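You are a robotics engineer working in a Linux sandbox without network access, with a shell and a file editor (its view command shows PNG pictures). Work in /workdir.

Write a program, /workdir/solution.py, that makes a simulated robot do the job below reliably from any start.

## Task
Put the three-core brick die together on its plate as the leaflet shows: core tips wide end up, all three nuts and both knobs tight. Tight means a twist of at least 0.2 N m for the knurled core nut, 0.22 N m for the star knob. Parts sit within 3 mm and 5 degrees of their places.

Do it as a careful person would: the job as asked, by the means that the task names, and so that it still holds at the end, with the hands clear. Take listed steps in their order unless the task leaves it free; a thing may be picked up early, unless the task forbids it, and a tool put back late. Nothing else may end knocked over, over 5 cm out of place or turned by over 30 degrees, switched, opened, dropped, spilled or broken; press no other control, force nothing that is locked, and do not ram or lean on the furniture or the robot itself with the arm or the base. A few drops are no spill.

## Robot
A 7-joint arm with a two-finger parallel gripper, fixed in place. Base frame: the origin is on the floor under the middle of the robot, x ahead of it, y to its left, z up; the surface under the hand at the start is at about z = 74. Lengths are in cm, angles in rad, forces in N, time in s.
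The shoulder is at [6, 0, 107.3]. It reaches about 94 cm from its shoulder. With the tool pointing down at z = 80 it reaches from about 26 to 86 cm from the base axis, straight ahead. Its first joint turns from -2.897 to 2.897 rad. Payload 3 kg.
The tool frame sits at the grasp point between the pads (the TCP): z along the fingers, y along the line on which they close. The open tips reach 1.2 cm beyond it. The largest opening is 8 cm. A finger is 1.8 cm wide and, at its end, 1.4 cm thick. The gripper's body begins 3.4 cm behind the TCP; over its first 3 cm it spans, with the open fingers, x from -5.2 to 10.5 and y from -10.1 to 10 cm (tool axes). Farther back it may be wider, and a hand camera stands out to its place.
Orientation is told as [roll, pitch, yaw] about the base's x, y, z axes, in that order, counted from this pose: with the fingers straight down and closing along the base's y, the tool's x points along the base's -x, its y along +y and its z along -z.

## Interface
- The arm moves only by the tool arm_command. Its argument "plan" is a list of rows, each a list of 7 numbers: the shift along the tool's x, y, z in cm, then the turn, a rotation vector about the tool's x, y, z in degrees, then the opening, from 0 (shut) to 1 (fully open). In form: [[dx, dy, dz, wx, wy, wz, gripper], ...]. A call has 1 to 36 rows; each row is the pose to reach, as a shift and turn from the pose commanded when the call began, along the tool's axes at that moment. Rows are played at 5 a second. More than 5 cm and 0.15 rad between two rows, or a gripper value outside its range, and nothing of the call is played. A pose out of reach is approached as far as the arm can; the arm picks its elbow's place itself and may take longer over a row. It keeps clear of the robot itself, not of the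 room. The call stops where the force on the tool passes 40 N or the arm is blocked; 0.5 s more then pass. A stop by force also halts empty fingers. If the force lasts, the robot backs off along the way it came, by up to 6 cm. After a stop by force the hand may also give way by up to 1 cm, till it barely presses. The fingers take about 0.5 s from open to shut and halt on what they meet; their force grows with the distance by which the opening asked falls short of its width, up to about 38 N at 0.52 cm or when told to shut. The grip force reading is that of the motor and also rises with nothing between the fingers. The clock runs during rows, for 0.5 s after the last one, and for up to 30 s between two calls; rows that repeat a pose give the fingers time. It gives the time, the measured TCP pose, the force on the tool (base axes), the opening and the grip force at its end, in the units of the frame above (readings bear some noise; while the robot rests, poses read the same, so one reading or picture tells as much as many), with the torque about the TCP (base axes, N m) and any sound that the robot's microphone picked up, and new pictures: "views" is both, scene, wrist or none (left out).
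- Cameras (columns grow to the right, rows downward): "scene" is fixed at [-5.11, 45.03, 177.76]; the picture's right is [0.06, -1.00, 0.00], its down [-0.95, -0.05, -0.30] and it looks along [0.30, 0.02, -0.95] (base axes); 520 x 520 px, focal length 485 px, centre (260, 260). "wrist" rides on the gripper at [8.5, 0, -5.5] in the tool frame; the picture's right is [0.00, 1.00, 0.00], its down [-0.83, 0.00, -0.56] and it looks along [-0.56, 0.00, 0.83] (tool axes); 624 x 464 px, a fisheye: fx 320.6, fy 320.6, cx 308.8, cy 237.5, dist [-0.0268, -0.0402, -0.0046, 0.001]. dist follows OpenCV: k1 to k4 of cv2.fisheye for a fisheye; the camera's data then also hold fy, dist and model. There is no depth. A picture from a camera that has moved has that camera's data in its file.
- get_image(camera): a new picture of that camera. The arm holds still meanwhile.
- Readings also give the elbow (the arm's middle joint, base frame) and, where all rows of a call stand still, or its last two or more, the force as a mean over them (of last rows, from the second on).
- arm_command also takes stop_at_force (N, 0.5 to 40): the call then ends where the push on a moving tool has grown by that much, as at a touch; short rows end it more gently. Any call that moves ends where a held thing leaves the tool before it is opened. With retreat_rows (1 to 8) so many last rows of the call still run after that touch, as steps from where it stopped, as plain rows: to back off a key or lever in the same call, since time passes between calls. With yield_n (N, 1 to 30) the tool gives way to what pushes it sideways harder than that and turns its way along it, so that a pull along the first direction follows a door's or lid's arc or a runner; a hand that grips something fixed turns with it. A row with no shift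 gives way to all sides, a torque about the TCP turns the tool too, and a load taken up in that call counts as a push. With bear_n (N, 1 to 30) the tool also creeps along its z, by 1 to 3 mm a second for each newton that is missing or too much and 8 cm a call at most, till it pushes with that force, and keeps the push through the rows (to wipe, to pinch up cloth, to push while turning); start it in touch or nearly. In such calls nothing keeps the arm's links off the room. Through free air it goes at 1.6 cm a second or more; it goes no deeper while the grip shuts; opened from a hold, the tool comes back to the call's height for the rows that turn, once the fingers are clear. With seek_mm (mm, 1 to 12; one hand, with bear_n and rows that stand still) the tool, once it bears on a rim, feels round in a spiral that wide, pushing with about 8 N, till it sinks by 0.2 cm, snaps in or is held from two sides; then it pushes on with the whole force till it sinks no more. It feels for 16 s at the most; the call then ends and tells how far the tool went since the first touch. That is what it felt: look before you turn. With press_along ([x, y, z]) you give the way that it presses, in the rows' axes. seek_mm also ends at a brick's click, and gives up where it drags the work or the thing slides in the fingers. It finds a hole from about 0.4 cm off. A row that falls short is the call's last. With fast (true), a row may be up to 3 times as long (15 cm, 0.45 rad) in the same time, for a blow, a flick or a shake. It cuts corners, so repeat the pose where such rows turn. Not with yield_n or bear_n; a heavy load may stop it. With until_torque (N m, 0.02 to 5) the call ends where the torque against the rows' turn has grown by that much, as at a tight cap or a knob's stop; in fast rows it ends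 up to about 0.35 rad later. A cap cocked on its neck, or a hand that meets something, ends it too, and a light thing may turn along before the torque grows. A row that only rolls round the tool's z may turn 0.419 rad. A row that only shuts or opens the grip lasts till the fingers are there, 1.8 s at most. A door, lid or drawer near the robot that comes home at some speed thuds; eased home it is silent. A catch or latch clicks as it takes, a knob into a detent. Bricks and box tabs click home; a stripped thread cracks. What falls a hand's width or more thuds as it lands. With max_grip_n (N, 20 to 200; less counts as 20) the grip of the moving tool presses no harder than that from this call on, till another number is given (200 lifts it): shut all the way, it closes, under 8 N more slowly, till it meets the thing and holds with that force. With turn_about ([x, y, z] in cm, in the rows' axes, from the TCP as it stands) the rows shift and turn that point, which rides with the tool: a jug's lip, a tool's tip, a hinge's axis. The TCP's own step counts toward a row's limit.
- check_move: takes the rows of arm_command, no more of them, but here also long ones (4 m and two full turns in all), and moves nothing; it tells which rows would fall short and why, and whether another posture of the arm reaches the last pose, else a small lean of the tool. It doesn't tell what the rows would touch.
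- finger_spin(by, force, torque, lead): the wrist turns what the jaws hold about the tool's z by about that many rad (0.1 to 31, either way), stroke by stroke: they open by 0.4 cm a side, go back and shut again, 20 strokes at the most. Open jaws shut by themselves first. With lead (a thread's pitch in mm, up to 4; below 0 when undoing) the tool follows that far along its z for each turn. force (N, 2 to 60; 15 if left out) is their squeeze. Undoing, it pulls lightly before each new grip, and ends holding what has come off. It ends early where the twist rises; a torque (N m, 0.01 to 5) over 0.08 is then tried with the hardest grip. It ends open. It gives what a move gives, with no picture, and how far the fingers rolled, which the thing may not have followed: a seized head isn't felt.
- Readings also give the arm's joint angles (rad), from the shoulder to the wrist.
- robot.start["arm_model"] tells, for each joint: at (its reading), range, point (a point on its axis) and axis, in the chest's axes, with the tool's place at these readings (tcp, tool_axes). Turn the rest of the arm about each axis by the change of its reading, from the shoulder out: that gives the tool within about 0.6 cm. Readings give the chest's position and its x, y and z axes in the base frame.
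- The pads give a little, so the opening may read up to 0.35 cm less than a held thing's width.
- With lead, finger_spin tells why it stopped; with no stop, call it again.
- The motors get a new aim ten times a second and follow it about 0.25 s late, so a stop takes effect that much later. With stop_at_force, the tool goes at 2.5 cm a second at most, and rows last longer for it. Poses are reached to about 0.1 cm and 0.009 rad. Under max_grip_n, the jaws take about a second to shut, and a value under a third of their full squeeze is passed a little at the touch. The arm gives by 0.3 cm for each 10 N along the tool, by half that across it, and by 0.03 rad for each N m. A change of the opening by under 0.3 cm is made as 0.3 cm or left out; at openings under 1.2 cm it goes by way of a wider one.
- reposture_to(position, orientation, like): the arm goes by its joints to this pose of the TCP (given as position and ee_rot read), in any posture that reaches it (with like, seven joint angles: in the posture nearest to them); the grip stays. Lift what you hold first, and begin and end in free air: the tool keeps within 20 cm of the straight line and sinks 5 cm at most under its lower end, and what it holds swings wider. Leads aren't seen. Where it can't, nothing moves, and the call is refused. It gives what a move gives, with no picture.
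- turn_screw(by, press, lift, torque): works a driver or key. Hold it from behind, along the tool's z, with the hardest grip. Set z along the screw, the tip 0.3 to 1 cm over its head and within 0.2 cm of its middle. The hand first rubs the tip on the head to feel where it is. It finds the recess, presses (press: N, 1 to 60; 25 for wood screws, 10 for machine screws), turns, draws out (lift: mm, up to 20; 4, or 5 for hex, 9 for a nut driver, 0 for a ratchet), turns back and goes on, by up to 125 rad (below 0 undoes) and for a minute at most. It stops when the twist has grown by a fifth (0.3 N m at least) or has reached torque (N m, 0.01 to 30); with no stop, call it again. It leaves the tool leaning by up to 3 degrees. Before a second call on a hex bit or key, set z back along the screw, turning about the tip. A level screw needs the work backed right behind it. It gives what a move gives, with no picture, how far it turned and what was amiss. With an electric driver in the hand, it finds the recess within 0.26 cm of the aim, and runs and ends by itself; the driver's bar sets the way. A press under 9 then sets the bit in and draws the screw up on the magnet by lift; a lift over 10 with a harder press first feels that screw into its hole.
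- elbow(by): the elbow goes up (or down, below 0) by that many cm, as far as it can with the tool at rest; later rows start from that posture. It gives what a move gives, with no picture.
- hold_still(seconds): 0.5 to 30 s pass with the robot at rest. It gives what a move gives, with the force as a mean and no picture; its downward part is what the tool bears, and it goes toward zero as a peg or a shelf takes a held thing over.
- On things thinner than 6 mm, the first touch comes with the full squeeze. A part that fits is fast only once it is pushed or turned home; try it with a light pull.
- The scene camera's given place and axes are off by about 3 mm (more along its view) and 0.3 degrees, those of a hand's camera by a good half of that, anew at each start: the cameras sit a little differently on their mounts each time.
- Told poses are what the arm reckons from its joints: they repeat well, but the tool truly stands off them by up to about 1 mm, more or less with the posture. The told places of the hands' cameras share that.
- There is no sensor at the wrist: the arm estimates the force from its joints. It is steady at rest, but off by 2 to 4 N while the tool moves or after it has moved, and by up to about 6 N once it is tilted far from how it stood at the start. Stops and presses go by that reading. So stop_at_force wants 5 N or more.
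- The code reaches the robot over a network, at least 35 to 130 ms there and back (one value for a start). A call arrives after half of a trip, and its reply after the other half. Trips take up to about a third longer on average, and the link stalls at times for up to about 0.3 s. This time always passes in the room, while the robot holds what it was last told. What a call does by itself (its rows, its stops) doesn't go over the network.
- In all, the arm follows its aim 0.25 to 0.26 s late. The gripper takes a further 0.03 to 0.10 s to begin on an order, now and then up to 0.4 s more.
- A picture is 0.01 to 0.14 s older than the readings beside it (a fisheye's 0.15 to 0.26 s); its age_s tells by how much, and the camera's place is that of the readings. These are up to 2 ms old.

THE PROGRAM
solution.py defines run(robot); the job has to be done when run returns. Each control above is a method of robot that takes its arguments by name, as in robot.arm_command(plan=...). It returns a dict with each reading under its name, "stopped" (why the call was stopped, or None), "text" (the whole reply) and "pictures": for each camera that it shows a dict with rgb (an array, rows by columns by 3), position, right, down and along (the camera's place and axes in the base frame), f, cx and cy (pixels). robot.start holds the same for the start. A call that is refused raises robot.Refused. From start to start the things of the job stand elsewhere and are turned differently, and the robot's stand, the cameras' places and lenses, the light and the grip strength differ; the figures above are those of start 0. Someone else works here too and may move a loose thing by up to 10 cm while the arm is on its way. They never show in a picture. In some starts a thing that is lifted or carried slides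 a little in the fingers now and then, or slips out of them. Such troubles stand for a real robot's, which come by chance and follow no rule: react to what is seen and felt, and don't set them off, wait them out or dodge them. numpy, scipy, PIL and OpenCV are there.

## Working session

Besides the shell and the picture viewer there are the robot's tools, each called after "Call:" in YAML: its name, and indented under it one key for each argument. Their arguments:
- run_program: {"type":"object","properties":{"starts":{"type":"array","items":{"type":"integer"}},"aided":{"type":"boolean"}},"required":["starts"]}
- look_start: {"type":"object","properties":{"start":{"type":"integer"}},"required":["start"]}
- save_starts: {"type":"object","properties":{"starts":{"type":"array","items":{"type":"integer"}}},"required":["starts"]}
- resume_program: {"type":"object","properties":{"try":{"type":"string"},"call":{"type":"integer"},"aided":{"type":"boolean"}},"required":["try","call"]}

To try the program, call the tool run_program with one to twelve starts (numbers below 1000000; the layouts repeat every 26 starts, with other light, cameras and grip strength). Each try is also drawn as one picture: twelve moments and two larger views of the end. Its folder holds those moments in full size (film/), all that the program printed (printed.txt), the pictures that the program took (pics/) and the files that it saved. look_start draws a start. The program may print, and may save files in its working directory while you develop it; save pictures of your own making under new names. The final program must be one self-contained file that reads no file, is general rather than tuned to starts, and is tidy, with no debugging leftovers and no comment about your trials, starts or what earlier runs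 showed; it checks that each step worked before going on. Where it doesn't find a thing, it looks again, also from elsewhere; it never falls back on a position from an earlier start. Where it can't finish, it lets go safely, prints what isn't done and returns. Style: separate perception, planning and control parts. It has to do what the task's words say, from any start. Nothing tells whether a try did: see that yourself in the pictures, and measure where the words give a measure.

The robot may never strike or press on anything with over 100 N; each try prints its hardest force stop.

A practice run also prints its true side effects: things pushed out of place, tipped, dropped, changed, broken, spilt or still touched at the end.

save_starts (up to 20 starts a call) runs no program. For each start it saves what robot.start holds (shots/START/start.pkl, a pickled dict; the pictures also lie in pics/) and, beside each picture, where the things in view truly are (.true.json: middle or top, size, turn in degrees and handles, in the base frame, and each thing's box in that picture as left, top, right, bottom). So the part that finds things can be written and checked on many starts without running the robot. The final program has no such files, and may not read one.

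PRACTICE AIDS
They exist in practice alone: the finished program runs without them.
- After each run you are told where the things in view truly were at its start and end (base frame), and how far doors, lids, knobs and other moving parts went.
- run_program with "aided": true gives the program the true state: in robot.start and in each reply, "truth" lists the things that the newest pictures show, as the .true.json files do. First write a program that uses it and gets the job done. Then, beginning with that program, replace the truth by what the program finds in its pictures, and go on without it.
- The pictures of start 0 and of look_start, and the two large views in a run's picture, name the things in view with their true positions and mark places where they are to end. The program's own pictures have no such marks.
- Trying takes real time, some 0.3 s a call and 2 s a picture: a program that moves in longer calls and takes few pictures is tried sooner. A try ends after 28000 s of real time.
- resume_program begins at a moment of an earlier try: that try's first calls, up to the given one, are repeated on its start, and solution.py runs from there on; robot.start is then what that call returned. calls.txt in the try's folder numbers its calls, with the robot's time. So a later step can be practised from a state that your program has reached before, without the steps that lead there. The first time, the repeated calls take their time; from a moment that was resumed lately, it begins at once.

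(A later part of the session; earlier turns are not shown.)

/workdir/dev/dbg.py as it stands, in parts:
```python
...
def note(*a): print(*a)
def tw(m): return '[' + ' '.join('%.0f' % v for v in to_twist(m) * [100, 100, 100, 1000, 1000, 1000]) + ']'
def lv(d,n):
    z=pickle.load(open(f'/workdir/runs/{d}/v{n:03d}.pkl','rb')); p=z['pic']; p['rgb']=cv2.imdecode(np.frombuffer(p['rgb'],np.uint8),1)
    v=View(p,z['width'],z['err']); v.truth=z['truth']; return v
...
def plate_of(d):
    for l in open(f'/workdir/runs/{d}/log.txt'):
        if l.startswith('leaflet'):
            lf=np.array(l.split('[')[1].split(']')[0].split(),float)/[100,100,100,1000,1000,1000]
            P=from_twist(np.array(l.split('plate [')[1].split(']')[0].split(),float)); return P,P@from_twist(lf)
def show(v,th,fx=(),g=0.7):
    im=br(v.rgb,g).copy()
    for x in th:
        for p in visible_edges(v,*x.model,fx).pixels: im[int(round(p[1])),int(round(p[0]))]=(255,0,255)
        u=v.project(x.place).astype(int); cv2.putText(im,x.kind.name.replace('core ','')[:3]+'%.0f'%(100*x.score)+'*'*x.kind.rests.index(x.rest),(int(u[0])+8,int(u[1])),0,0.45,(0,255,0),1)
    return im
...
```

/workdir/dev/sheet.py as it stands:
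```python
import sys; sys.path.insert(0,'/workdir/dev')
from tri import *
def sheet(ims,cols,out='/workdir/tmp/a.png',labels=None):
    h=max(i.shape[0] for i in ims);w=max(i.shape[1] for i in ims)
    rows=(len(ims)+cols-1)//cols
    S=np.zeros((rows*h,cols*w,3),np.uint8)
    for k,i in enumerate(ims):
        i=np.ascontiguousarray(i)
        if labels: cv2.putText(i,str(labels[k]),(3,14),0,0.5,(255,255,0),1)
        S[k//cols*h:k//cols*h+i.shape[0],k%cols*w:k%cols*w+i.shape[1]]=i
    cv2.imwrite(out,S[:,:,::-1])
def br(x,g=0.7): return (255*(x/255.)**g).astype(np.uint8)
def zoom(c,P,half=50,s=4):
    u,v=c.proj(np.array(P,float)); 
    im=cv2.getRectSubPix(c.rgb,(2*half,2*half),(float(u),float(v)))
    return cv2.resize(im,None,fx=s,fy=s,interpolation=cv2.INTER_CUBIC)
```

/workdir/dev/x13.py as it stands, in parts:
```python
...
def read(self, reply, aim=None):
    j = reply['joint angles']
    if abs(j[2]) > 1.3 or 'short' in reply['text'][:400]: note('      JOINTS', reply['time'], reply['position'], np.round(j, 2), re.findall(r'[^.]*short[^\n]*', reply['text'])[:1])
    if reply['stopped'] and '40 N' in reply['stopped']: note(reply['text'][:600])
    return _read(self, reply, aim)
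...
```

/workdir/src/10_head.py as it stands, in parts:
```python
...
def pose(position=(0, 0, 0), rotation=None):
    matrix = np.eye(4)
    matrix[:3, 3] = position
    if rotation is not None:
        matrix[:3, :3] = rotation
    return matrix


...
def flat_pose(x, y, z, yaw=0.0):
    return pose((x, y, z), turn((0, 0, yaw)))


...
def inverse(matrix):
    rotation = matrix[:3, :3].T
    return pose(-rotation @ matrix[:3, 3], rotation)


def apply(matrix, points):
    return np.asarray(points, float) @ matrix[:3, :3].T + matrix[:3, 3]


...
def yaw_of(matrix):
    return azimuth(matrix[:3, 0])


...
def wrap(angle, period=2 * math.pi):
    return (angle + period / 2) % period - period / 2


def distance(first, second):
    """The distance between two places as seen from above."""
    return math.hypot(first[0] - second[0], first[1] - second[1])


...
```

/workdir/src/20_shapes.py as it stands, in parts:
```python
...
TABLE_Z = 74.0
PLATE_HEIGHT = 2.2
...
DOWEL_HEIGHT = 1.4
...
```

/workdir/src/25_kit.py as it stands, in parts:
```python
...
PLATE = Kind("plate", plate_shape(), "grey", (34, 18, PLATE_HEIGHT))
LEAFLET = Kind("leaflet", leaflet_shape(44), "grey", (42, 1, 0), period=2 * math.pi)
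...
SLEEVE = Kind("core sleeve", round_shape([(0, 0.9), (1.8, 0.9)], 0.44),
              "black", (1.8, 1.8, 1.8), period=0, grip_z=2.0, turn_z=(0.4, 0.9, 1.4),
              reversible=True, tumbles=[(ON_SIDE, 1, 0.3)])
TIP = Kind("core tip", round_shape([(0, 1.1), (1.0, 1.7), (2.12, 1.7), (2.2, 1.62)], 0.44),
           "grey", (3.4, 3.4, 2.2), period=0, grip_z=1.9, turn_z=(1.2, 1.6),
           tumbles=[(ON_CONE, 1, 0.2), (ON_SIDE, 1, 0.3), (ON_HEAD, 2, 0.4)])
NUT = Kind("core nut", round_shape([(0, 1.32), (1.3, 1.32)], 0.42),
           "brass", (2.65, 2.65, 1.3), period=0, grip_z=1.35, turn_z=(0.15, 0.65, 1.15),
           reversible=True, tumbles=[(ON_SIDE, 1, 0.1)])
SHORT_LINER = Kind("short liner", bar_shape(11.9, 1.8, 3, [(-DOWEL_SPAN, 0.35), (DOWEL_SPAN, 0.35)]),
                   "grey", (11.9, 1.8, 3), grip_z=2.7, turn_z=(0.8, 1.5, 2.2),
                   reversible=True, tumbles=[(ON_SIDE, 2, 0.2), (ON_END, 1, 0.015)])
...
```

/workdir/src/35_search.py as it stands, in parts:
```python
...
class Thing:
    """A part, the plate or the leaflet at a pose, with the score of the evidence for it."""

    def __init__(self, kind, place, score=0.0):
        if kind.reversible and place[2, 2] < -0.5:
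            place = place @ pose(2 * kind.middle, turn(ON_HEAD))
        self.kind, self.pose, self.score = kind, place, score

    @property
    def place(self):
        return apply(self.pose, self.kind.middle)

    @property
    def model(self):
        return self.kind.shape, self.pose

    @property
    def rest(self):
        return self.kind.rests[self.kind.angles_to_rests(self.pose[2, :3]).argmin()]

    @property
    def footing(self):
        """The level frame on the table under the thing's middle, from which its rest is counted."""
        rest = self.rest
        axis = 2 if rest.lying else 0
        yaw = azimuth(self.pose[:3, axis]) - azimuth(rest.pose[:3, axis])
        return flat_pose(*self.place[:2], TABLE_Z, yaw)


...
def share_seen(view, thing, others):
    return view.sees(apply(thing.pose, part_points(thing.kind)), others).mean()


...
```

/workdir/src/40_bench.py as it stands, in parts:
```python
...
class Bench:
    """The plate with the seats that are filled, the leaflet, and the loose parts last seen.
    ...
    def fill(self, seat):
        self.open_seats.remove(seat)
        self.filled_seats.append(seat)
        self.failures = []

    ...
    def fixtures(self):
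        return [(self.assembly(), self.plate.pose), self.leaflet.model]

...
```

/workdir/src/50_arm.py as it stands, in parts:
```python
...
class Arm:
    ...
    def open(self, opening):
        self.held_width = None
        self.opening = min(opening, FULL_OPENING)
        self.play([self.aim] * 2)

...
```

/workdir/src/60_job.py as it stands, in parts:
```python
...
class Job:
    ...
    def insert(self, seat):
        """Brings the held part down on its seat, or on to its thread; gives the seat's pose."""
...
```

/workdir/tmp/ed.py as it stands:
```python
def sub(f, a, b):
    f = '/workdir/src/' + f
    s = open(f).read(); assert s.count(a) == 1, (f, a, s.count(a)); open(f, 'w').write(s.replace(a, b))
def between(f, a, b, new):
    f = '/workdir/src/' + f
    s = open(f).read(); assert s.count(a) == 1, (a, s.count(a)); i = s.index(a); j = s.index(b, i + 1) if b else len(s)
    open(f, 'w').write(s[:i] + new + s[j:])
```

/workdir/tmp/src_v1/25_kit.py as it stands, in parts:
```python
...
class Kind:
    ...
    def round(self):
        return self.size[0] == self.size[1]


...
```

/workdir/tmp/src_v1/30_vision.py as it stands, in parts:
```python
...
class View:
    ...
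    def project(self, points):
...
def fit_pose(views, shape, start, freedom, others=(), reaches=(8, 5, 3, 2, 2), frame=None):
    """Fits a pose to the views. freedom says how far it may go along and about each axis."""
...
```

Call:
run_program:
  starts: [2,9,13,22]
  aided: true

```text
start 2: the program ran to its end; ended at 919 s after 325 calls; force stops 0; side effects: none; picture: runs/024_start2/film.png
truly, at the start (base frame, cm): core bridge middle [34.9, 35.7, 77.1], turned -44.0 degrees; core sleeve middle [67.3, 43.4, 74.9], turned -175.0 degrees; core tip middle [59.8, 21.9, 75.1], turned -15.0 degrees; core sleeve middle [55.8, 27.3, 74.9], turned 40.0 degrees; core tip middle [69.2, 24.9, 75.1], turned 85.0 degrees; core sleeve middle [62.0, 50.9, 74.9], turned 10.0 degrees; core tip middle [85.6, 29.2, 75.1], turned -46.0 degrees; short liner middle [26.7, 62.2, 75.5], turned -49.0 degrees; short liner middle [35.2, 70.7, 75.5], turned 140.0 degrees; short liner middle [18.5, 61.8, 75.5], turned -56.0 degrees; short liner middle [24.9, 82.1, 75.5], turned 80.0 degrees; long liner middle [12.5, 49.6, 75.5], turned -29.0 degrees; clamp bar middle [28.9, 27.8, 74.5], turned -47.0 degrees; long liner middle [16.8, 54.4, 75.5], turned -48.0 degrees; clamp bar middle [31.8, 32.5, 74.5], turned -41.0 degrees; knurled core nut middle [49.4, 23.5, 74.6], turned 56.0 degrees
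truly, at the end (base frame, cm): core bridge middle [45.1, 45.0, 78.0], turned -45.0 degrees; core tip middle [40.0, 50.1, 79.0], turned -14.0 degrees; core sleeve middle [51.5, 35.2, 74.9], turned 133.0 degrees; core tip middle [58.9, 55.9, 75.7], turned -144.0 degrees; core tip middle [45.2, 45.0, 79.0], turned 179.0 degrees; short liner middle [54.7, 45.2, 77.7], turned -45.0 degrees; short liner middle [29.9, 56.7, 74.9], turned 41.0 degrees; short liner middle [45.3, 54.6, 77.7], turned -45.0 degrees; short liner middle [44.9, 35.5, 77.7], turned 135.0 degrees; long liner middle [12.5, 49.6, 75.5], turned -29.0 degrees; clamp bar middle [28.9, 27.8, 74.5], turned -47.0 degrees; long liner middle [16.8, 54.4, 75.5], turned -48.0 degrees; clamp bar middle [31.8, 32.5, 74.5], turned -41.0 degrees; knurled core nut middle [40.0, 50.1, 81.5], turned 53.0 degrees; knurled core nut middle [62.2, 29.5, 74.6], turned -9.0 degrees; knurled core nut middle [77.7, 38.0, 74.6], turned 104.0 degrees
Trying again at the core sleeve: dropped for the test.
   slipped at 175.0 [51.86 36.   83.19] plate frame [11.11 -1.55  9.22]
Trying again at the core tip: dropped for the test.
   slipped at 406.2 [50.62 40.38 84.03] plate frame [ 7.13  0.65 10.06]
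Trying again at the core tip: the part slipped out of the fingers.
   slipped at 464.6 [60.39 53.93 79.49] plate frame [ 4.39 17.13  5.52]
Trying again at the core nut: the part slipped out of the fingers.
   slipped at 548.5 [49.42 23.51 78.82] plate frame [ 18.26 -12.08   4.84]
Trying again at the short liner: dropped for the test.
   slipped at 644.1 [40.92 61.7  83.74] plate frame [-14.84   8.78   9.77]
Trying again at the short liner: the short liner is not between the fingers.
Trying again at the short liner: the arm did not get to its goal.
Trying again at the short liner: dropped for the test.
   slipped at 860.7 [31.09 55.36 81.14] plate frame [-17.26  -2.66   7.17]
The die is assembled, with its nuts and knobs tight.

start 9: the program crashed; ended at 3218 s after 538 calls; force stops 0; side effects: none; picture: runs/024_start9/film.png
truly, at the start (base frame, cm): core bridge middle [39.7, -25.2, 77.1], turned -137.0 degrees; core sleeve middle [51.7, -49.6, 74.9], turned 177.0 degrees; core tip middle [23.2, -52.6, 75.1], turned 159.0 degrees; core sleeve middle [13.8, -36.2, 74.9], turned 19.0 degrees; core tip middle [32.3, -48.3, 75.1], turned 25.0 degrees; core sleeve middle [27.4, -73.2, 74.9], turned -95.0 degrees; core tip middle [38.7, -73.3, 75.1], turned -49.0 degrees; short liner middle [81.6, -27.0, 75.5], turned 18.0 degrees; short liner middle [70.9, -7.7, 75.5], turned 65.0 degrees; short liner middle [69.5, -18.8, 75.5], turned -138.0 degrees; short liner middle [75.4, -21.9, 75.5], turned -133.0 degrees; long liner middle [49.9, -5.2, 75.5], turned -124.0 degrees; clamp bar middle [25.1, -22.4, 74.5], turned 46.0 degrees; long liner middle [58.7, -4.3, 75.5], turned -140.0 degrees; clamp bar middle [33.6, -23.0, 74.5], turned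 -136.0 degrees; knurled core nut middle [11.1, -52.1, 74.6], turned 111.0 degrees
truly, at the end (base frame, cm): core bridge middle [48.6, -34.4, 78.0], turned -135.0 degrees; core tip middle [53.8, -29.3, 79.0], turned 154.0 degrees; core tip middle [38.5, -38.4, 75.9], turned 36.0 degrees; core sleeve middle [43.6, -39.5, 77.0], turned -68.0 degrees; core tip middle [48.7, -34.4, 79.0], turned -49.0 degrees; short liner middle [81.6, -27.0, 75.5], turned 18.0 degrees; short liner middle [70.9, -7.7, 75.5], turned 65.0 degrees; short liner middle [69.5, -18.8, 75.5], turned -138.0 degrees; short liner middle [75.4, -21.9, 75.5], turned -133.0 degrees; long liner middle [49.9, -5.2, 75.5], turned -124.0 degrees; clamp bar middle [25.1, -22.4, 74.5], turned 46.0 degrees; long liner middle [58.7, -4.3, 75.5], turned -140.0 degrees; clamp bar middle [33.6, -23.0, 74.5], turned -136.0 degrees; knurled core nut middle [49.4, -27.4, 75.3], turned 112.0 degrees; knurled core nut middle [30.0, -68.8, 74.6], turned -109.0 degrees; star knob middle [22.6, -62.7, 74.8], turned 89.0 degrees
Trying again at the core sleeve: dropped for the test.
   slipped at 189.1 [ 43.25 -40.14  84.07] plate frame [ 7.85  0.29 10.07]
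Trying again at the core tip: dropped for the test.
   slipped at 370.4 [ 40.98 -40.96  84.07] plate frame [10.03 -0.74 10.08]
Trying again at the core tip: the core tip was not where it had been seen.
Trying again at the core tip: the core tip was not where it had been seen.
Trying again at the core tip: the core tip was not where it had been seen.
Trying again at the core tip: the core tip was not where it had been seen.
Trying again at the core tip: the core tip is not between the fingers.
Trying again at the core tip: the arm did not get to its goal.
Trying again at the core tip: the core tip was not where it had been seen.
Trying again at the core tip: the core tip was not where it had been seen.
Trying again at the core nut: the arm did not get to its goal.
Trying again at the core nut: the arm did not get to its goal.
Trying again at the core nut: dropped for the test.
   slipped at 3209.3 [ 53.23 -29.56  83.43] plate frame [-6.69 -0.11  9.43]
Traceback (most recent call last):
  File "solution.py", line 1915, in run
    job.work()
    ~~~~~~~~^^
  File "solution.py", line 1991, in x_work
    self.mount(seat)
    ~~~~~~~~~~^^^^^^
  File "solution.py", line 1888, in mount
    self.try_to_mount(seat, last_setback)
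    ~~~~~~~~~~~~~~~~~^^^^^^^^^^^^^^^^^^^^
  File "solution.py", line 1862, in try_to_mount
    self.look_for_lost(seat)
    ~~~~~~~~~~~~~~~~~~^^^^^^
  File "solution.py", line 1971, in look_for_lost
    _lost(self, seat)
    ~~~~~^^^^^^^^^^^^
  File "solution.py", line 1856, in look_for_lost
    bench.loose += filter(None, self.find_on_seat(seat)[:1])
                                ~~~~~~~~~~~~~~~~~^^^^^^
  File "solution.py", line 1836, in find_on_seat
    fit = fit_on_seat(view, kind, plate @ seat.pose, seat.guide, [(bench.assembly(), plate)])
  File "solution.py", line 930, in fit_on_seat
    caught = best([from_twist((0, 0, z, 0, 2 * slant * z / kind.size[0], 0))
  File "solution.py", line 924, in best
    return max(fits, key=lambda fit: fit.support * (fit.count >= 15))
ValueError: max() iterable argument is empty

start 13: the program crashed; ended at 558 s after 163 calls; force stops 0; side effects: none; picture: runs/024_start13/film.png
truly, at the start (base frame, cm): core bridge middle [25.5, 38.5, 77.1], turned -44.0 degrees; core sleeve middle [67.8, 26.4, 74.9], turned 3.0 degrees; core tip middle [39.2, 24.2, 75.1], turned -25.0 degrees; core sleeve middle [45.2, 22.1, 74.9], turned 21.0 degrees; core tip middle [54.1, 41.1, 75.1], turned -70.0 degrees; core sleeve middle [63.8, 19.1, 74.9], turned 14.0 degrees; core tip middle [49.4, 30.3, 75.1], turned 58.0 degrees; short liner middle [6.4, 68.0, 75.5], turned -36.0 degrees; short liner middle [17.3, 79.9, 75.5], turned -15.0 degrees; short liner middle [11.5, 74.8, 75.5], turned -38.0 degrees; short liner middle [46.6, 55.8, 75.5], turned 112.0 degrees; long liner middle [-0.6, 57.3, 75.5], turned -44.0 degrees; clamp bar middle [3.2, 46.4, 74.5], turned 130.0 degrees; long liner middle [-0.4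, 68.4, 75.5], turned -44.0 degrees; clamp bar middle [19.6, 38.5, 74.5], turned -45.0 degrees; knurled core nut middle [40.8, 11.1, 74.6], turned 101.0 degrees
truly, at the end (base frame, cm): core bridge middle [30.8, 52.1, 78.0], turned -45.0 degrees; core sleeve middle [41.8, 43.2, 77.1], turned 2.0 degrees; core tip middle [25.8, 57.2, 79.0], turned -115.0 degrees; core tip middle [30.8, 52.1, 79.0], turned -59.0 degrees; core tip middle [38.9, 42.8, 77.3], turned 59.0 degrees; short liner middle [6.4, 68.0, 75.5], turned -36.0 degrees; short liner middle [17.3, 79.9, 75.5], turned -15.0 degrees; short liner middle [11.5, 74.8, 75.5], turned -38.0 degrees; short liner middle [46.6, 55.8, 75.5], turned 112.0 degrees; long liner middle [-0.6, 57.3, 75.5], turned -44.0 degrees; clamp bar middle [3.2, 46.4, 74.5], turned 130.0 degrees; long liner middle [-0.4, 68.4, 75.5], turned -44.0 degrees; clamp bar middle [19.6, 38.5, 74.5], turned -45.0 degrees; knurled core nut middle [27.6, 48.9, 75.3], turned 79.0 degrees; knurled core nut middle [59.4, 27.3, 74.6], turned -32.0 degrees; knurled core nut middle [55.7, 48.1, 74.6], turned 43.0 degrees
Trying again at the core sleeve: dropped for the test.
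   slipped at 209.8 [41.88 43.13 82.75] plate frame [14.08  1.43  8.75]
Trying again at the core tip: dropped for the test.
   slipped at 465.2 [38.99 42.73 83.25] plate frame [12.32 -0.9   9.25]
Trying again at the core nut: dropped for the test.
   slipped at 548.1 [26.37 55.58 83.42] plate frame [-5.69 -0.77  9.42]
Traceback (most recent call last):
  File "solution.py", line 1915, in run
    job.work()
    ~~~~~~~~^^
  File "solution.py", line 1991, in x_work
    self.mount(seat)
    ~~~~~~~~~~^^^^^^
  File "solution.py", line 1888, in mount
    self.try_to_mount(seat, last_setback)
    ~~~~~~~~~~~~~~~~~^^^^^^^^^^^^^^^^^^^^
  File "solution.py", line 1862, in try_to_mount
    self.look_for_lost(seat)
    ~~~~~~~~~~~~~~~~~~^^^^^^
  File "solution.py", line 1971, in look_for_lost
    _lost(self, seat)
    ~~~~~^^^^^^^^^^^^
  File "solution.py", line 1856, in look_for_lost
    bench.loose += filter(None, self.find_on_seat(seat)[:1])
                                ~~~~~~~~~~~~~~~~~^^^^^^
  File "solution.py", line 1836, in find_on_seat
    fit = fit_on_seat(view, kind, plate @ seat.pose, seat.guide, [(bench.assembly(), plate)])
  File "solution.py", line 930, in fit_on_seat
    caught = best([from_twist((0, 0, z, 0, 2 * slant * z / kind.size[0], 0))
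  File "solution.py", line 924, in best
    return max(fits, key=lambda fit: fit.support * (fit.count >= 15))
ValueError: max() iterable argument is empty

start 22: the program ran to its end; ended at 756 s after 290 calls; force stops 0; side effects: none; picture: runs/024_start22/film.png
truly, at the start (base frame, cm): core bridge middle [38.0, 34.1, 77.1], turned -49.0 degrees; core sleeve middle [52.2, 58.6, 74.9], turned -57.0 degrees; core tip middle [61.9, 13.7, 75.1], turned 112.0 degrees; core sleeve middle [73.4, 12.4, 74.9], turned 91.0 degrees; core tip middle [66.2, 20.2, 75.1], turned -76.0 degrees; core sleeve middle [54.2, 53.8, 74.9], turned -160.0 degrees; core tip middle [63.3, 33.9, 75.1], turned -57.0 degrees; short liner middle [22.8, 59.2, 75.5], turned 119.0 degrees; short liner middle [14.8, 52.2, 75.5], turned -45.0 degrees; short liner middle [29.8, 69.1, 75.5], turned 4.0 degrees; short liner middle [34.7, 83.3, 75.5], turned 117.0 degrees; long liner middle [3.7, 54.3, 75.5], turned 153.0 degrees; clamp bar middle [29.0, 28.8, 74.5], turned -52.0 degrees; long liner middle [18.3, 54.0, 75.5], turned -45.0 degrees; clamp bar middle [32.5, 32.5, 74.5], turned -45.0 degrees; knurled core nut middle [68.8, 8.2, 74.6], turned -110.0 degrees
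truly, at the end (base frame, cm): core bridge middle [45.1, 45.0, 78.0], turned -45.0 degrees; core sleeve middle [45.1, 45.0, 77.0], turned -57.0 degrees; core tip middle [40.0, 50.1, 79.0], turned 113.0 degrees; core sleeve middle [40.0, 50.1, 77.0], turned 88.0 degrees; core tip middle [50.2, 39.9, 79.0], turned -65.0 degrees; core sleeve middle [50.2, 39.9, 77.0], turned 176.0 degrees; core tip middle [45.1, 45.0, 79.0], turned -3.0 degrees; short liner middle [54.7, 45.2, 77.7], turned 135.0 degrees; short liner middle [14.8, 52.2, 75.5], turned -45.0 degrees; short liner middle [45.6, 55.3, 78.6], turned -37.0 degrees; short liner middle [39.3, 69.1, 75.5], turned -135.0 degrees; long liner middle [3.7, 54.3, 75.5], turned 153.0 degrees; clamp bar middle [29.0, 28.8, 74.5], turned -52.0 degrees; long liner middle [18.3, 54.0, 75.5], turned -45.0 degrees; clamp bar middle [32.5, 32.5, 74.5], turned -45.0 degrees; knurled core nut middle [49.7, 36.1, 74.6], turned -110.0 degrees
Trying again at the core sleeve: dropped for the test.
   slipped at 178.5 [51.   42.83 84.01] plate frame [ 5.77  2.65 10.01]
Trying again at the core tip: dropped for the test.
   slipped at 303.8 [45.63 44.49 83.95] plate frame [0.8  0.04 9.95]
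Trying again at the core tip: the core tip is not between the fingers.
Trying again at the core nut: dropped for the test.
   slipped at 477.8 [49.71 36.07 83.29] plate frame [ 9.63 -3.05  9.29]
Trying again at the short liner: dropped for the test.
   slipped at 576.6 [42.02 57.61 83.93] plate frame [-11.02   6.79   9.93]
Trying again at the short liner: the short liner sits askew in the fingers.
Trying again at the short liner: the short liner sits askew in the fingers.
The die is assembled, with its nuts and knobs tight.
```

```bash
cd /workdir; dev/lg.sh 024_start2 024_start9 024_start13 024_start22 | cut -c1-420; for s in 2 9 13 22; do echo == $s; grep -A12 'X drop' runs/024_start$s/log.txt | grep 'truth\|slipped at\|(v' | tr '\n' ' ' | sed 's/   slipped/\n slipped/g; s/  */ /g' | cut -c1-330; echo; done
```

```text
== 024_start2
 S S S
bridge t57: d0.05 s0.71
sleeve t91: d0.06 s0.83
sleeve t121: MOVED SLID(0.04>0.98 [-0 -1 -12 -0 14 -0]) d0.04 s0.82
sleeve t156: {drop} !dropped for the test SLIP s0.17 s0.06 s0.01 G(rest1,2) S G(rest1,1) G(rest0,1) MOVED G(rest1,1) MOVED S G(rest0,1) MOVED S G(rest1,1) MOVED S S S !STUCK test time
tip t348: d0.13 s0.71
tip t384: {drop} !dropped for the test SLIP G(rest0,1) ASIDE0 ASIDE0 !the part slipped out of the fingers SLIP G(rest0,1) ASIDE0 ASIDE0 SLID(0.38>0.79 [8 -1 -14 -0 11 -0]) d0.12 s0.70
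nut t534: !the part slipped out of the fingers SLIP d0.03 s0.82
shortL t586: d0.08 s1.00
shortL t624: {drop} !dropped for the test SLIP d0.02 s1.00
shortL t693: G(rest0,1) MOVED G(rest0,1) ASIDE0 SLID(0.78>0.89 [-6 -1 6 -2 3 -0]) ASIDE0 SLID(0.73>0.84 [-5 -1 4 -3 -1 1]) d0.04 s1.00
shortL t761: G(rest1,2) MOVED G(rest1,2) !the short liner is not between the fingers S S G(rest1,2) !the arm did not get to its goal G(rest0,1) ASIDE0 SLID(0.28>0.78 [1 -1 7 0 -105 0]) ASIDE0 {drop} !dropped for the test SLIP S S S S !STUCK no short liner was found that can be gripped
== 024_start9
 S S S S
bridge t65: SLID(0.45>0.72 [2 1 27 -2 -6 -12]) d0.04 s0.78
sleeve t98: d0.09 s0.85
sleeve t135: d0.04 s0.85
sleeve t163: {drop} !dropped for the test SLIP s0.25 s0.11 s0.21 G(rest0,1) MOVED G(rest1,1) ASIDE0 SLID(0.80>0.95 [11 1 -3 -1 -15 0]) ASIDE0 d0.11 s0.79
tip t298: d1.56 f-0.04 s0.71
tip t352: {drop} !dropped for the test SLIP G(rest0,1) ASIDE0 ASIDE0 d0.10 s0.72
tip t440: S S G(rest1,1) MOVED S S G(rest2,1) MOVED S G(rest2,1) MOVED S S S S G(rest2,1) MOVED G(rest1,1) MOVED S G(rest2,1) MOVED S S S G(rest2,1) MOVED S G(rest1,1) MOVED !the core tip was not where it had been seen G(rest1,1) S S G(rest2,1) MOVED G(rest0,1) MOVED S S S S S S S S G(rest2,1) MOVED S S S G(rest1,1) MOVED G(rest1,1) MOVED S G(rest1,1) MOVED S G(rest1,1) MOVED !the core tip was not where it had been s
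nut t3162: !the arm did not get to its goal !the arm did not get to its goal {drop} !dropped for the test SLIP
== 024_start13
 S S S
bridge t56: d0.03 s0.67
sleeve t88: d3.20 f-0.08 s0.77
sleeve t144: d0.06 s0.78
sleeve t185: {drop} !dropped for the test SLIP S S G(rest1,1) MOVED G(rest1,1) MOVED G(rest1,2) MOVED S S G(rest1,1) MOVED G(rest0,1) MOVED G(rest1,1) MOVED S S S S !STUCK test time
tip t388: d1.56 f0.10 s0.70
tip t444: {drop} !dropped for the test SLIP d1.48 f0.03 s0.65
nut t519: {drop} !dropped for the test SLIP
== 024_start22
 S S S
bridge t58: d0.08 s0.70
sleeve t92: SLID(0.13>0.92 [-5 0 23 1 9 0]) d0.07 s0.75
sleeve t133: d0.08 s0.78
sleeve t162: {drop} !dropped for the test SLIP s0.16 s0.11 s0.16 d0.14 s0.73
tip t233: d1.54 f0.08 s0.72
tip t278: {drop} !dropped for the test SLIP s0.07 s0.11 s0.07 !the core tip is not between the fingers d1.55 f0.11 s0.70
tip t376: G(rest1,1) ASIDE0 ASIDE0 d1.55 f0.12 s0.73
nut t453: {drop} !dropped for the test SLIP d0.04 s0.81
shortL t518: SLID(0.55>0.70 [-1 0 -12 -3 -2 -0]) d0.02 s1.00
shortL t555: {drop} !dropped for the test SLIP s0.11 s0.34 s0.17 G(rest0,1) ASIDE0 SLID(0.24>0.74 [-4 -1 24 1 1 -0]) ASIDE0 d3.97 f3.98 SLID(0.10>0.80 [5 0 4 -1 -144 1]) !the short liner sits askew in the fingers ASIDE0 ASIDE0 d3.91 f3.96 SLID(0.12>0.71 [5 0 6 -1 -139 0]) !the short liner sits askew in the fingers ASIDE0 ASIDE0 !STUCK test time
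== 2

 slipped at 175.0 [51.86 36. 83.19] plate frame [11.11 -1.55 9.22] (v025) (v026) (v027) (v028) 
 slipped at 406.2 [50.62 40.38 84.03] plate frame [ 7.13 0.65 10.06] (v047) truth [([-7.4, -0.0, 5.0], 0), ([5.8, 4.5, 1.5], 28), ([39.7, 17.6, 1.1], 0)] (v048) (v049) (v050) 
 slipped at 644.1 [40.92 61.7 83.74] plate frame [-14.84 8.78 9.77] (v074) truth [([6.6, 6.9, 3.7], 0), ([-14.9, 8.8, 3.7], 0), ([-30.7, -7.1, 1.5], 0), ([-40.6, 11.8, 1.5], 0), ([-26.3, -19.9, 1.5], 0), ([-26.6, -13.5, 1.5], 0)] (v075) (v076) (v077) 
 slipped at 860.7 [31.09 55.36 81.14] plate frame [-17.26 -2.66 7.17] (v099) truth [([6.6, 6.9, 3.7], 0), ([-19.0, -2.6, 0.9], 90), ([-6.7, 6.9, 3.7], 0), ([6.6, -6.8, 3.7], 0), ([-26.3, -19.9, 1.5], 0), ([-26.6, -13.5, 1.5], 0)] (v100) (v101) (v102) (v103) 

== 9

 slipped at 189.1 [ 43.25 -40.14 84.07] plate frame [ 7.85 0.29 10.07] (v025) (v026) (v027) (v028) 
 slipped at 370.4 [ 40.98 -40.96 84.07] plate frame [10.03 -0.74 10.08] (v043) truth [([-7.3, 0.1, 5.0], 0), ([10.0, -4.3, 1.9], 130), ([34.5, 20.5, 1.1], 0)] (v044) (v045) (v046) 
 slipped at 3209.3 [ 53.23 -29.56 83.43] plate frame [-6.69 -0.11 9.43] (v225) (v226) 

== 13

 slipped at 209.8 [41.88 43.13 82.75] plate frame [14.08 1.43 8.75] (v024) truth [([14.1, 1.4, 3.1], 0), ([-7.2, -0.1, 3.0], 0), ([-0.0, -0.0, 3.0], 0)] (v025) (v026) (v027) 
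 slipped at 465.2 [38.99 42.73 83.25] plate frame [12.32 -0.9 9.25] (v045) truth [([-7.1, -0.0, 5.0], 0), ([24.1, 8.6, 1.1], 0), ([12.1, -0.8, 3.3], 2)] (v046) (v047) (v048) 
 slipped at 548.1 [26.37 55.58 83.42] plate frame [-5.69 -0.77 9.42] (v052) (v053) 

== 22

 slipped at 178.5 [51. 42.83 84.01] plate frame [ 5.77 2.65 10.01] (v024) (v025) (v026) (v027) 
 slipped at 303.8 [45.63 44.49 83.95] plate frame [0.8 0.04 9.95] (v038) (v039) (v040) (v041) 
 slipped at 477.8 [49.71 36.07 83.29] plate frame [ 9.63 -3.05 9.29] (v058) truth [([9.6, -3.0, 0.6], 0)] (v059) (v060) (v061) 
 slipped at 576.6 [42.02 57.61 83.93] plate frame [-11.02 6.79 9.93] (v069) (v070) (v071) (v072) 
```

```bash
cd /workdir; python - <<'P'
exec(open('/workdir/tmp/ed.py').read())
f='/workdir/src/35_search.py'; s=open(f).read().rstrip('\n')+'''


def fit_on_die(views, kind, below, others):
    """A part that has dropped over the level pose below and has stayed on top of the die, or None."""
    freedom = np.array([0.6, 0.6, 0.5, 0.15, 0.15 if kind.round else 0.08, 0.15 * bool(kind.period)])
    levels = PLATE_HEIGHT + np.array([0, DOWEL_HEIGHT, 3, 4])
    shifts, yaws = np.arange(-2, 2.1, 1), (0,) if kind.round else (0, -0.2, 0.2)

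    def fits(starts, reaches):
        found = [fit_pose(views, kind.shape, start, freedom, others, reaches) for start in starts]
        found = [fit for fit in found if min(share_seen(view, Thing(kind, fit.pose), others) for view in views) > 0.6]
        return sorted(found, key=lambda fit: -fit.support)

    rough = fits([below @ flat_pose(*start) for start in product(shifts, shifts, levels, yaws)], (10, 5))
    best = fits([fit.pose for fit in rough[:8]], (6, 4, 3, 2, 2))
    note('      on die', [(round(fit.support, 2), fit.count, tw(inverse(below) @ fit.pose)) for fit in best[:3]])  #dev
    if best and best[0].support > 0.55 and best[0].pose[2, 3] > TABLE_Z + 1.2:
        return Thing(kind, best[0].pose, 1.0, lodged=True)
    return None


'''
open(f,'w').write(s)
sub('35_search.py','''    """A part, the plate or the leaflet at a pose, with the score of the evidence for it."""

    def __init__(self, kind, place, score=0.0):''','''    """A part, the plate or the leaflet at a pose, with the score of the evidence for it.

    A lodged part is on the die, where its colour does not tell it from what is behind.
    """

    def __init__(self, kind, place, score=0.0, lodged=False):''')
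sub('35_search.py','self.kind, self.pose, self.score = kind, place, score','self.kind, self.pose, self.score, self.lodged = kind, place, score, lodged')
P
cat > dev/t_die.py <<'P'
import sys; sys.path.insert(0,'/workdir/dev')
from dbg import *
C=[('024_start13',(24,25),SLEEVE,(14.08,1.43),3),('024_start13',(45,46),TIP,(12.32,-.9),5),('024_start2',(74,75),SHORT_LINER,(-14.84,8.78),11),('024_start22',(69,71),SHORT_LINER,(-11.02,6.79),11),
('024_start2',(25,27),SLEEVE,(11.11,-1.55),3),('024_start9',(25,27),SLEEVE,(7.85,.29),3),('024_start9',(43,44),TIP,(10.03,-.74),5),('024_start22',(24,26),SLEEVE,(5.77,2.65),3),('024_start22',(38,40),TIP,(.8,0),5),('024_start22',(58,59),NUT,(9.6,-3),7),('024_start2',(99,100),SHORT_LINER,(-17.26,-2.66),13),('024_start2',(47,48),TIP,(7.13,.65),5)]
ims=[]
for i in map(int,sys.argv[1:]):
    d,ns,kind,p,nf=C[i]; P,L=plate_of(d); b=Bench(Thing(PLATE,P),Thing(LEAFLET,L))
    for s in list(b.open_seats)[:nf]: b.fill(s)
    vs=[lv(d,n) for n in ns]; t=time.time()
    yaw=0.1 if i==3 else 0.3 if i==2 else 1.2 if i==10 else 0
    print(i,d,kind.name,[(apply(inverse(P),T['centre']).round(1).tolist(),round(wrap(math.radians(T['yaw'])-yaw_of(P),math.pi),2),T['tilt']) for T in vs[0].truth if kind.name[-6:] in T['name'] and distance(apply(inverse(P),T['centre']),p)<6])
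    th=fit_on_die(vs,kind,P@flat_pose(p[0]+0.7,p[1]-0.6,0,yaw),b.fixtures())
    print('  ->',th and apply(inverse(P),th.place).round(2),'%.1fs'%(time.time()-t))
    for v in vs:
        im=show(v,[th] if th else [],b.fixtures()); u,w=v.project(apply(P,(*p,2))).astype(int); u=min(max(u,130),494); w=min(max(w,110),354)
        ims.append(im[w-110:w+110,u-130:u+130])
sheet(ims,6)
P
python dev/t_die.py 0 1 2 3 4 5 6 7 8 9 10 11
```

```text
0 024_start13 core sleeve [([14.1, 1.4, 3.1], 0.84, 0)]
      on die [(0.35, 117, '[-80 42 249 172 -130 2]'), (0.3, 116, '[-92 33 327 183 -7 1]'), (0.28, 128, '[-107 106 353 21 82 -1]')]
  -> None 1.9s
1 024_start13 core tip [([12.1, -0.8, 3.3], -1.32, 2)]
      on die []
  -> None 1.7s
2 024_start2 short liner [([-14.9, 8.8, 3.7], 0.04, 0)]
      on die []
  -> None 6.7s
3 024_start22 short liner [([-9.5, 7.3, 6.2], 0.19, 27)]
      on die [(0.28, 316, '[198 5 623 3 16 -173]'), (0.24, 297, '[34 25 231 68 -118 -105]'), (0.22, 283, '[-60 34 236 73 -109 -109]')]
  -> None 9.8s
4 024_start2 core sleeve [([11.4, -2.4, 0.9], -0.03, 90)]
      on die [(0.4, 109, '[-6 -47 173 160 9 0]'), (0.3, 116, '[-7 -74 330 71 44 1]'), (0.28, 138, '[-19 -8 165 -86 122 -1]')]
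  -> None 2.0s
5 024_start9 core sleeve [([3.5, 1.9, 0.9], 0.38, 90)]
      on die [(0.23, 123, '[-209 -85 327 2 73 -0]'), (0.23, 127, '[-95 -109 624 -26 -20 0]'), (0.21, 125, '[-116 -96 374 28 114 -1]')]
  -> None 2.0s
6 024_start9 core tip [([10.0, -4.3, 1.9], -0.16, 130)]
      on die []
  -> None 1.8s
7 024_start22 core sleeve [([5.8, 2.6, 0.9], 0.71, 0)]
      on die [(0.25, 98, '[118 -210 373 81 -53 -0]'), (0.24, 132, '[-118 -98 502 -118 177 1]'), (0.24, 111, '[111 -225 490 -230 -133 -4]')]
  -> None 2.1s
8 024_start22 core tip []
      on die [(0.19, 167, '[-68 124 200 160 -137 -3]'), (0.16, 171, '[-89 24 317 93 -102 -1]'), (0.16, 192, '[-3 34 633 174 13 0]')]
  -> None 2.7s
9 024_start22 core nut [([9.6, -3.0, 0.6], -1.14, 0)]
      on die []
  -> None 1.7s
10 024_start2 short liner [([-19.0, -2.6, 0.9], 1.51, 90)]
      on die [(0.42, 316, '[12 192 338 -31 40 315]'), (0.42, 298, '[7 186 194 -33 41 313]'), (0.23, 296, '[-205 110 328 -32 53 267]')]
  -> None 10.7s
11 024_start2 core tip [([5.8, 4.5, 1.5], -0.73, 28)]
      on die [(0.21, 192, '[197 -163 232 114 79 4]'), (0.2, 192, '[-207 183 505 -105 26 3]'), (0.17, 169, '[113 244 210 241 -58 0]')]
  -> None 2.8s
```

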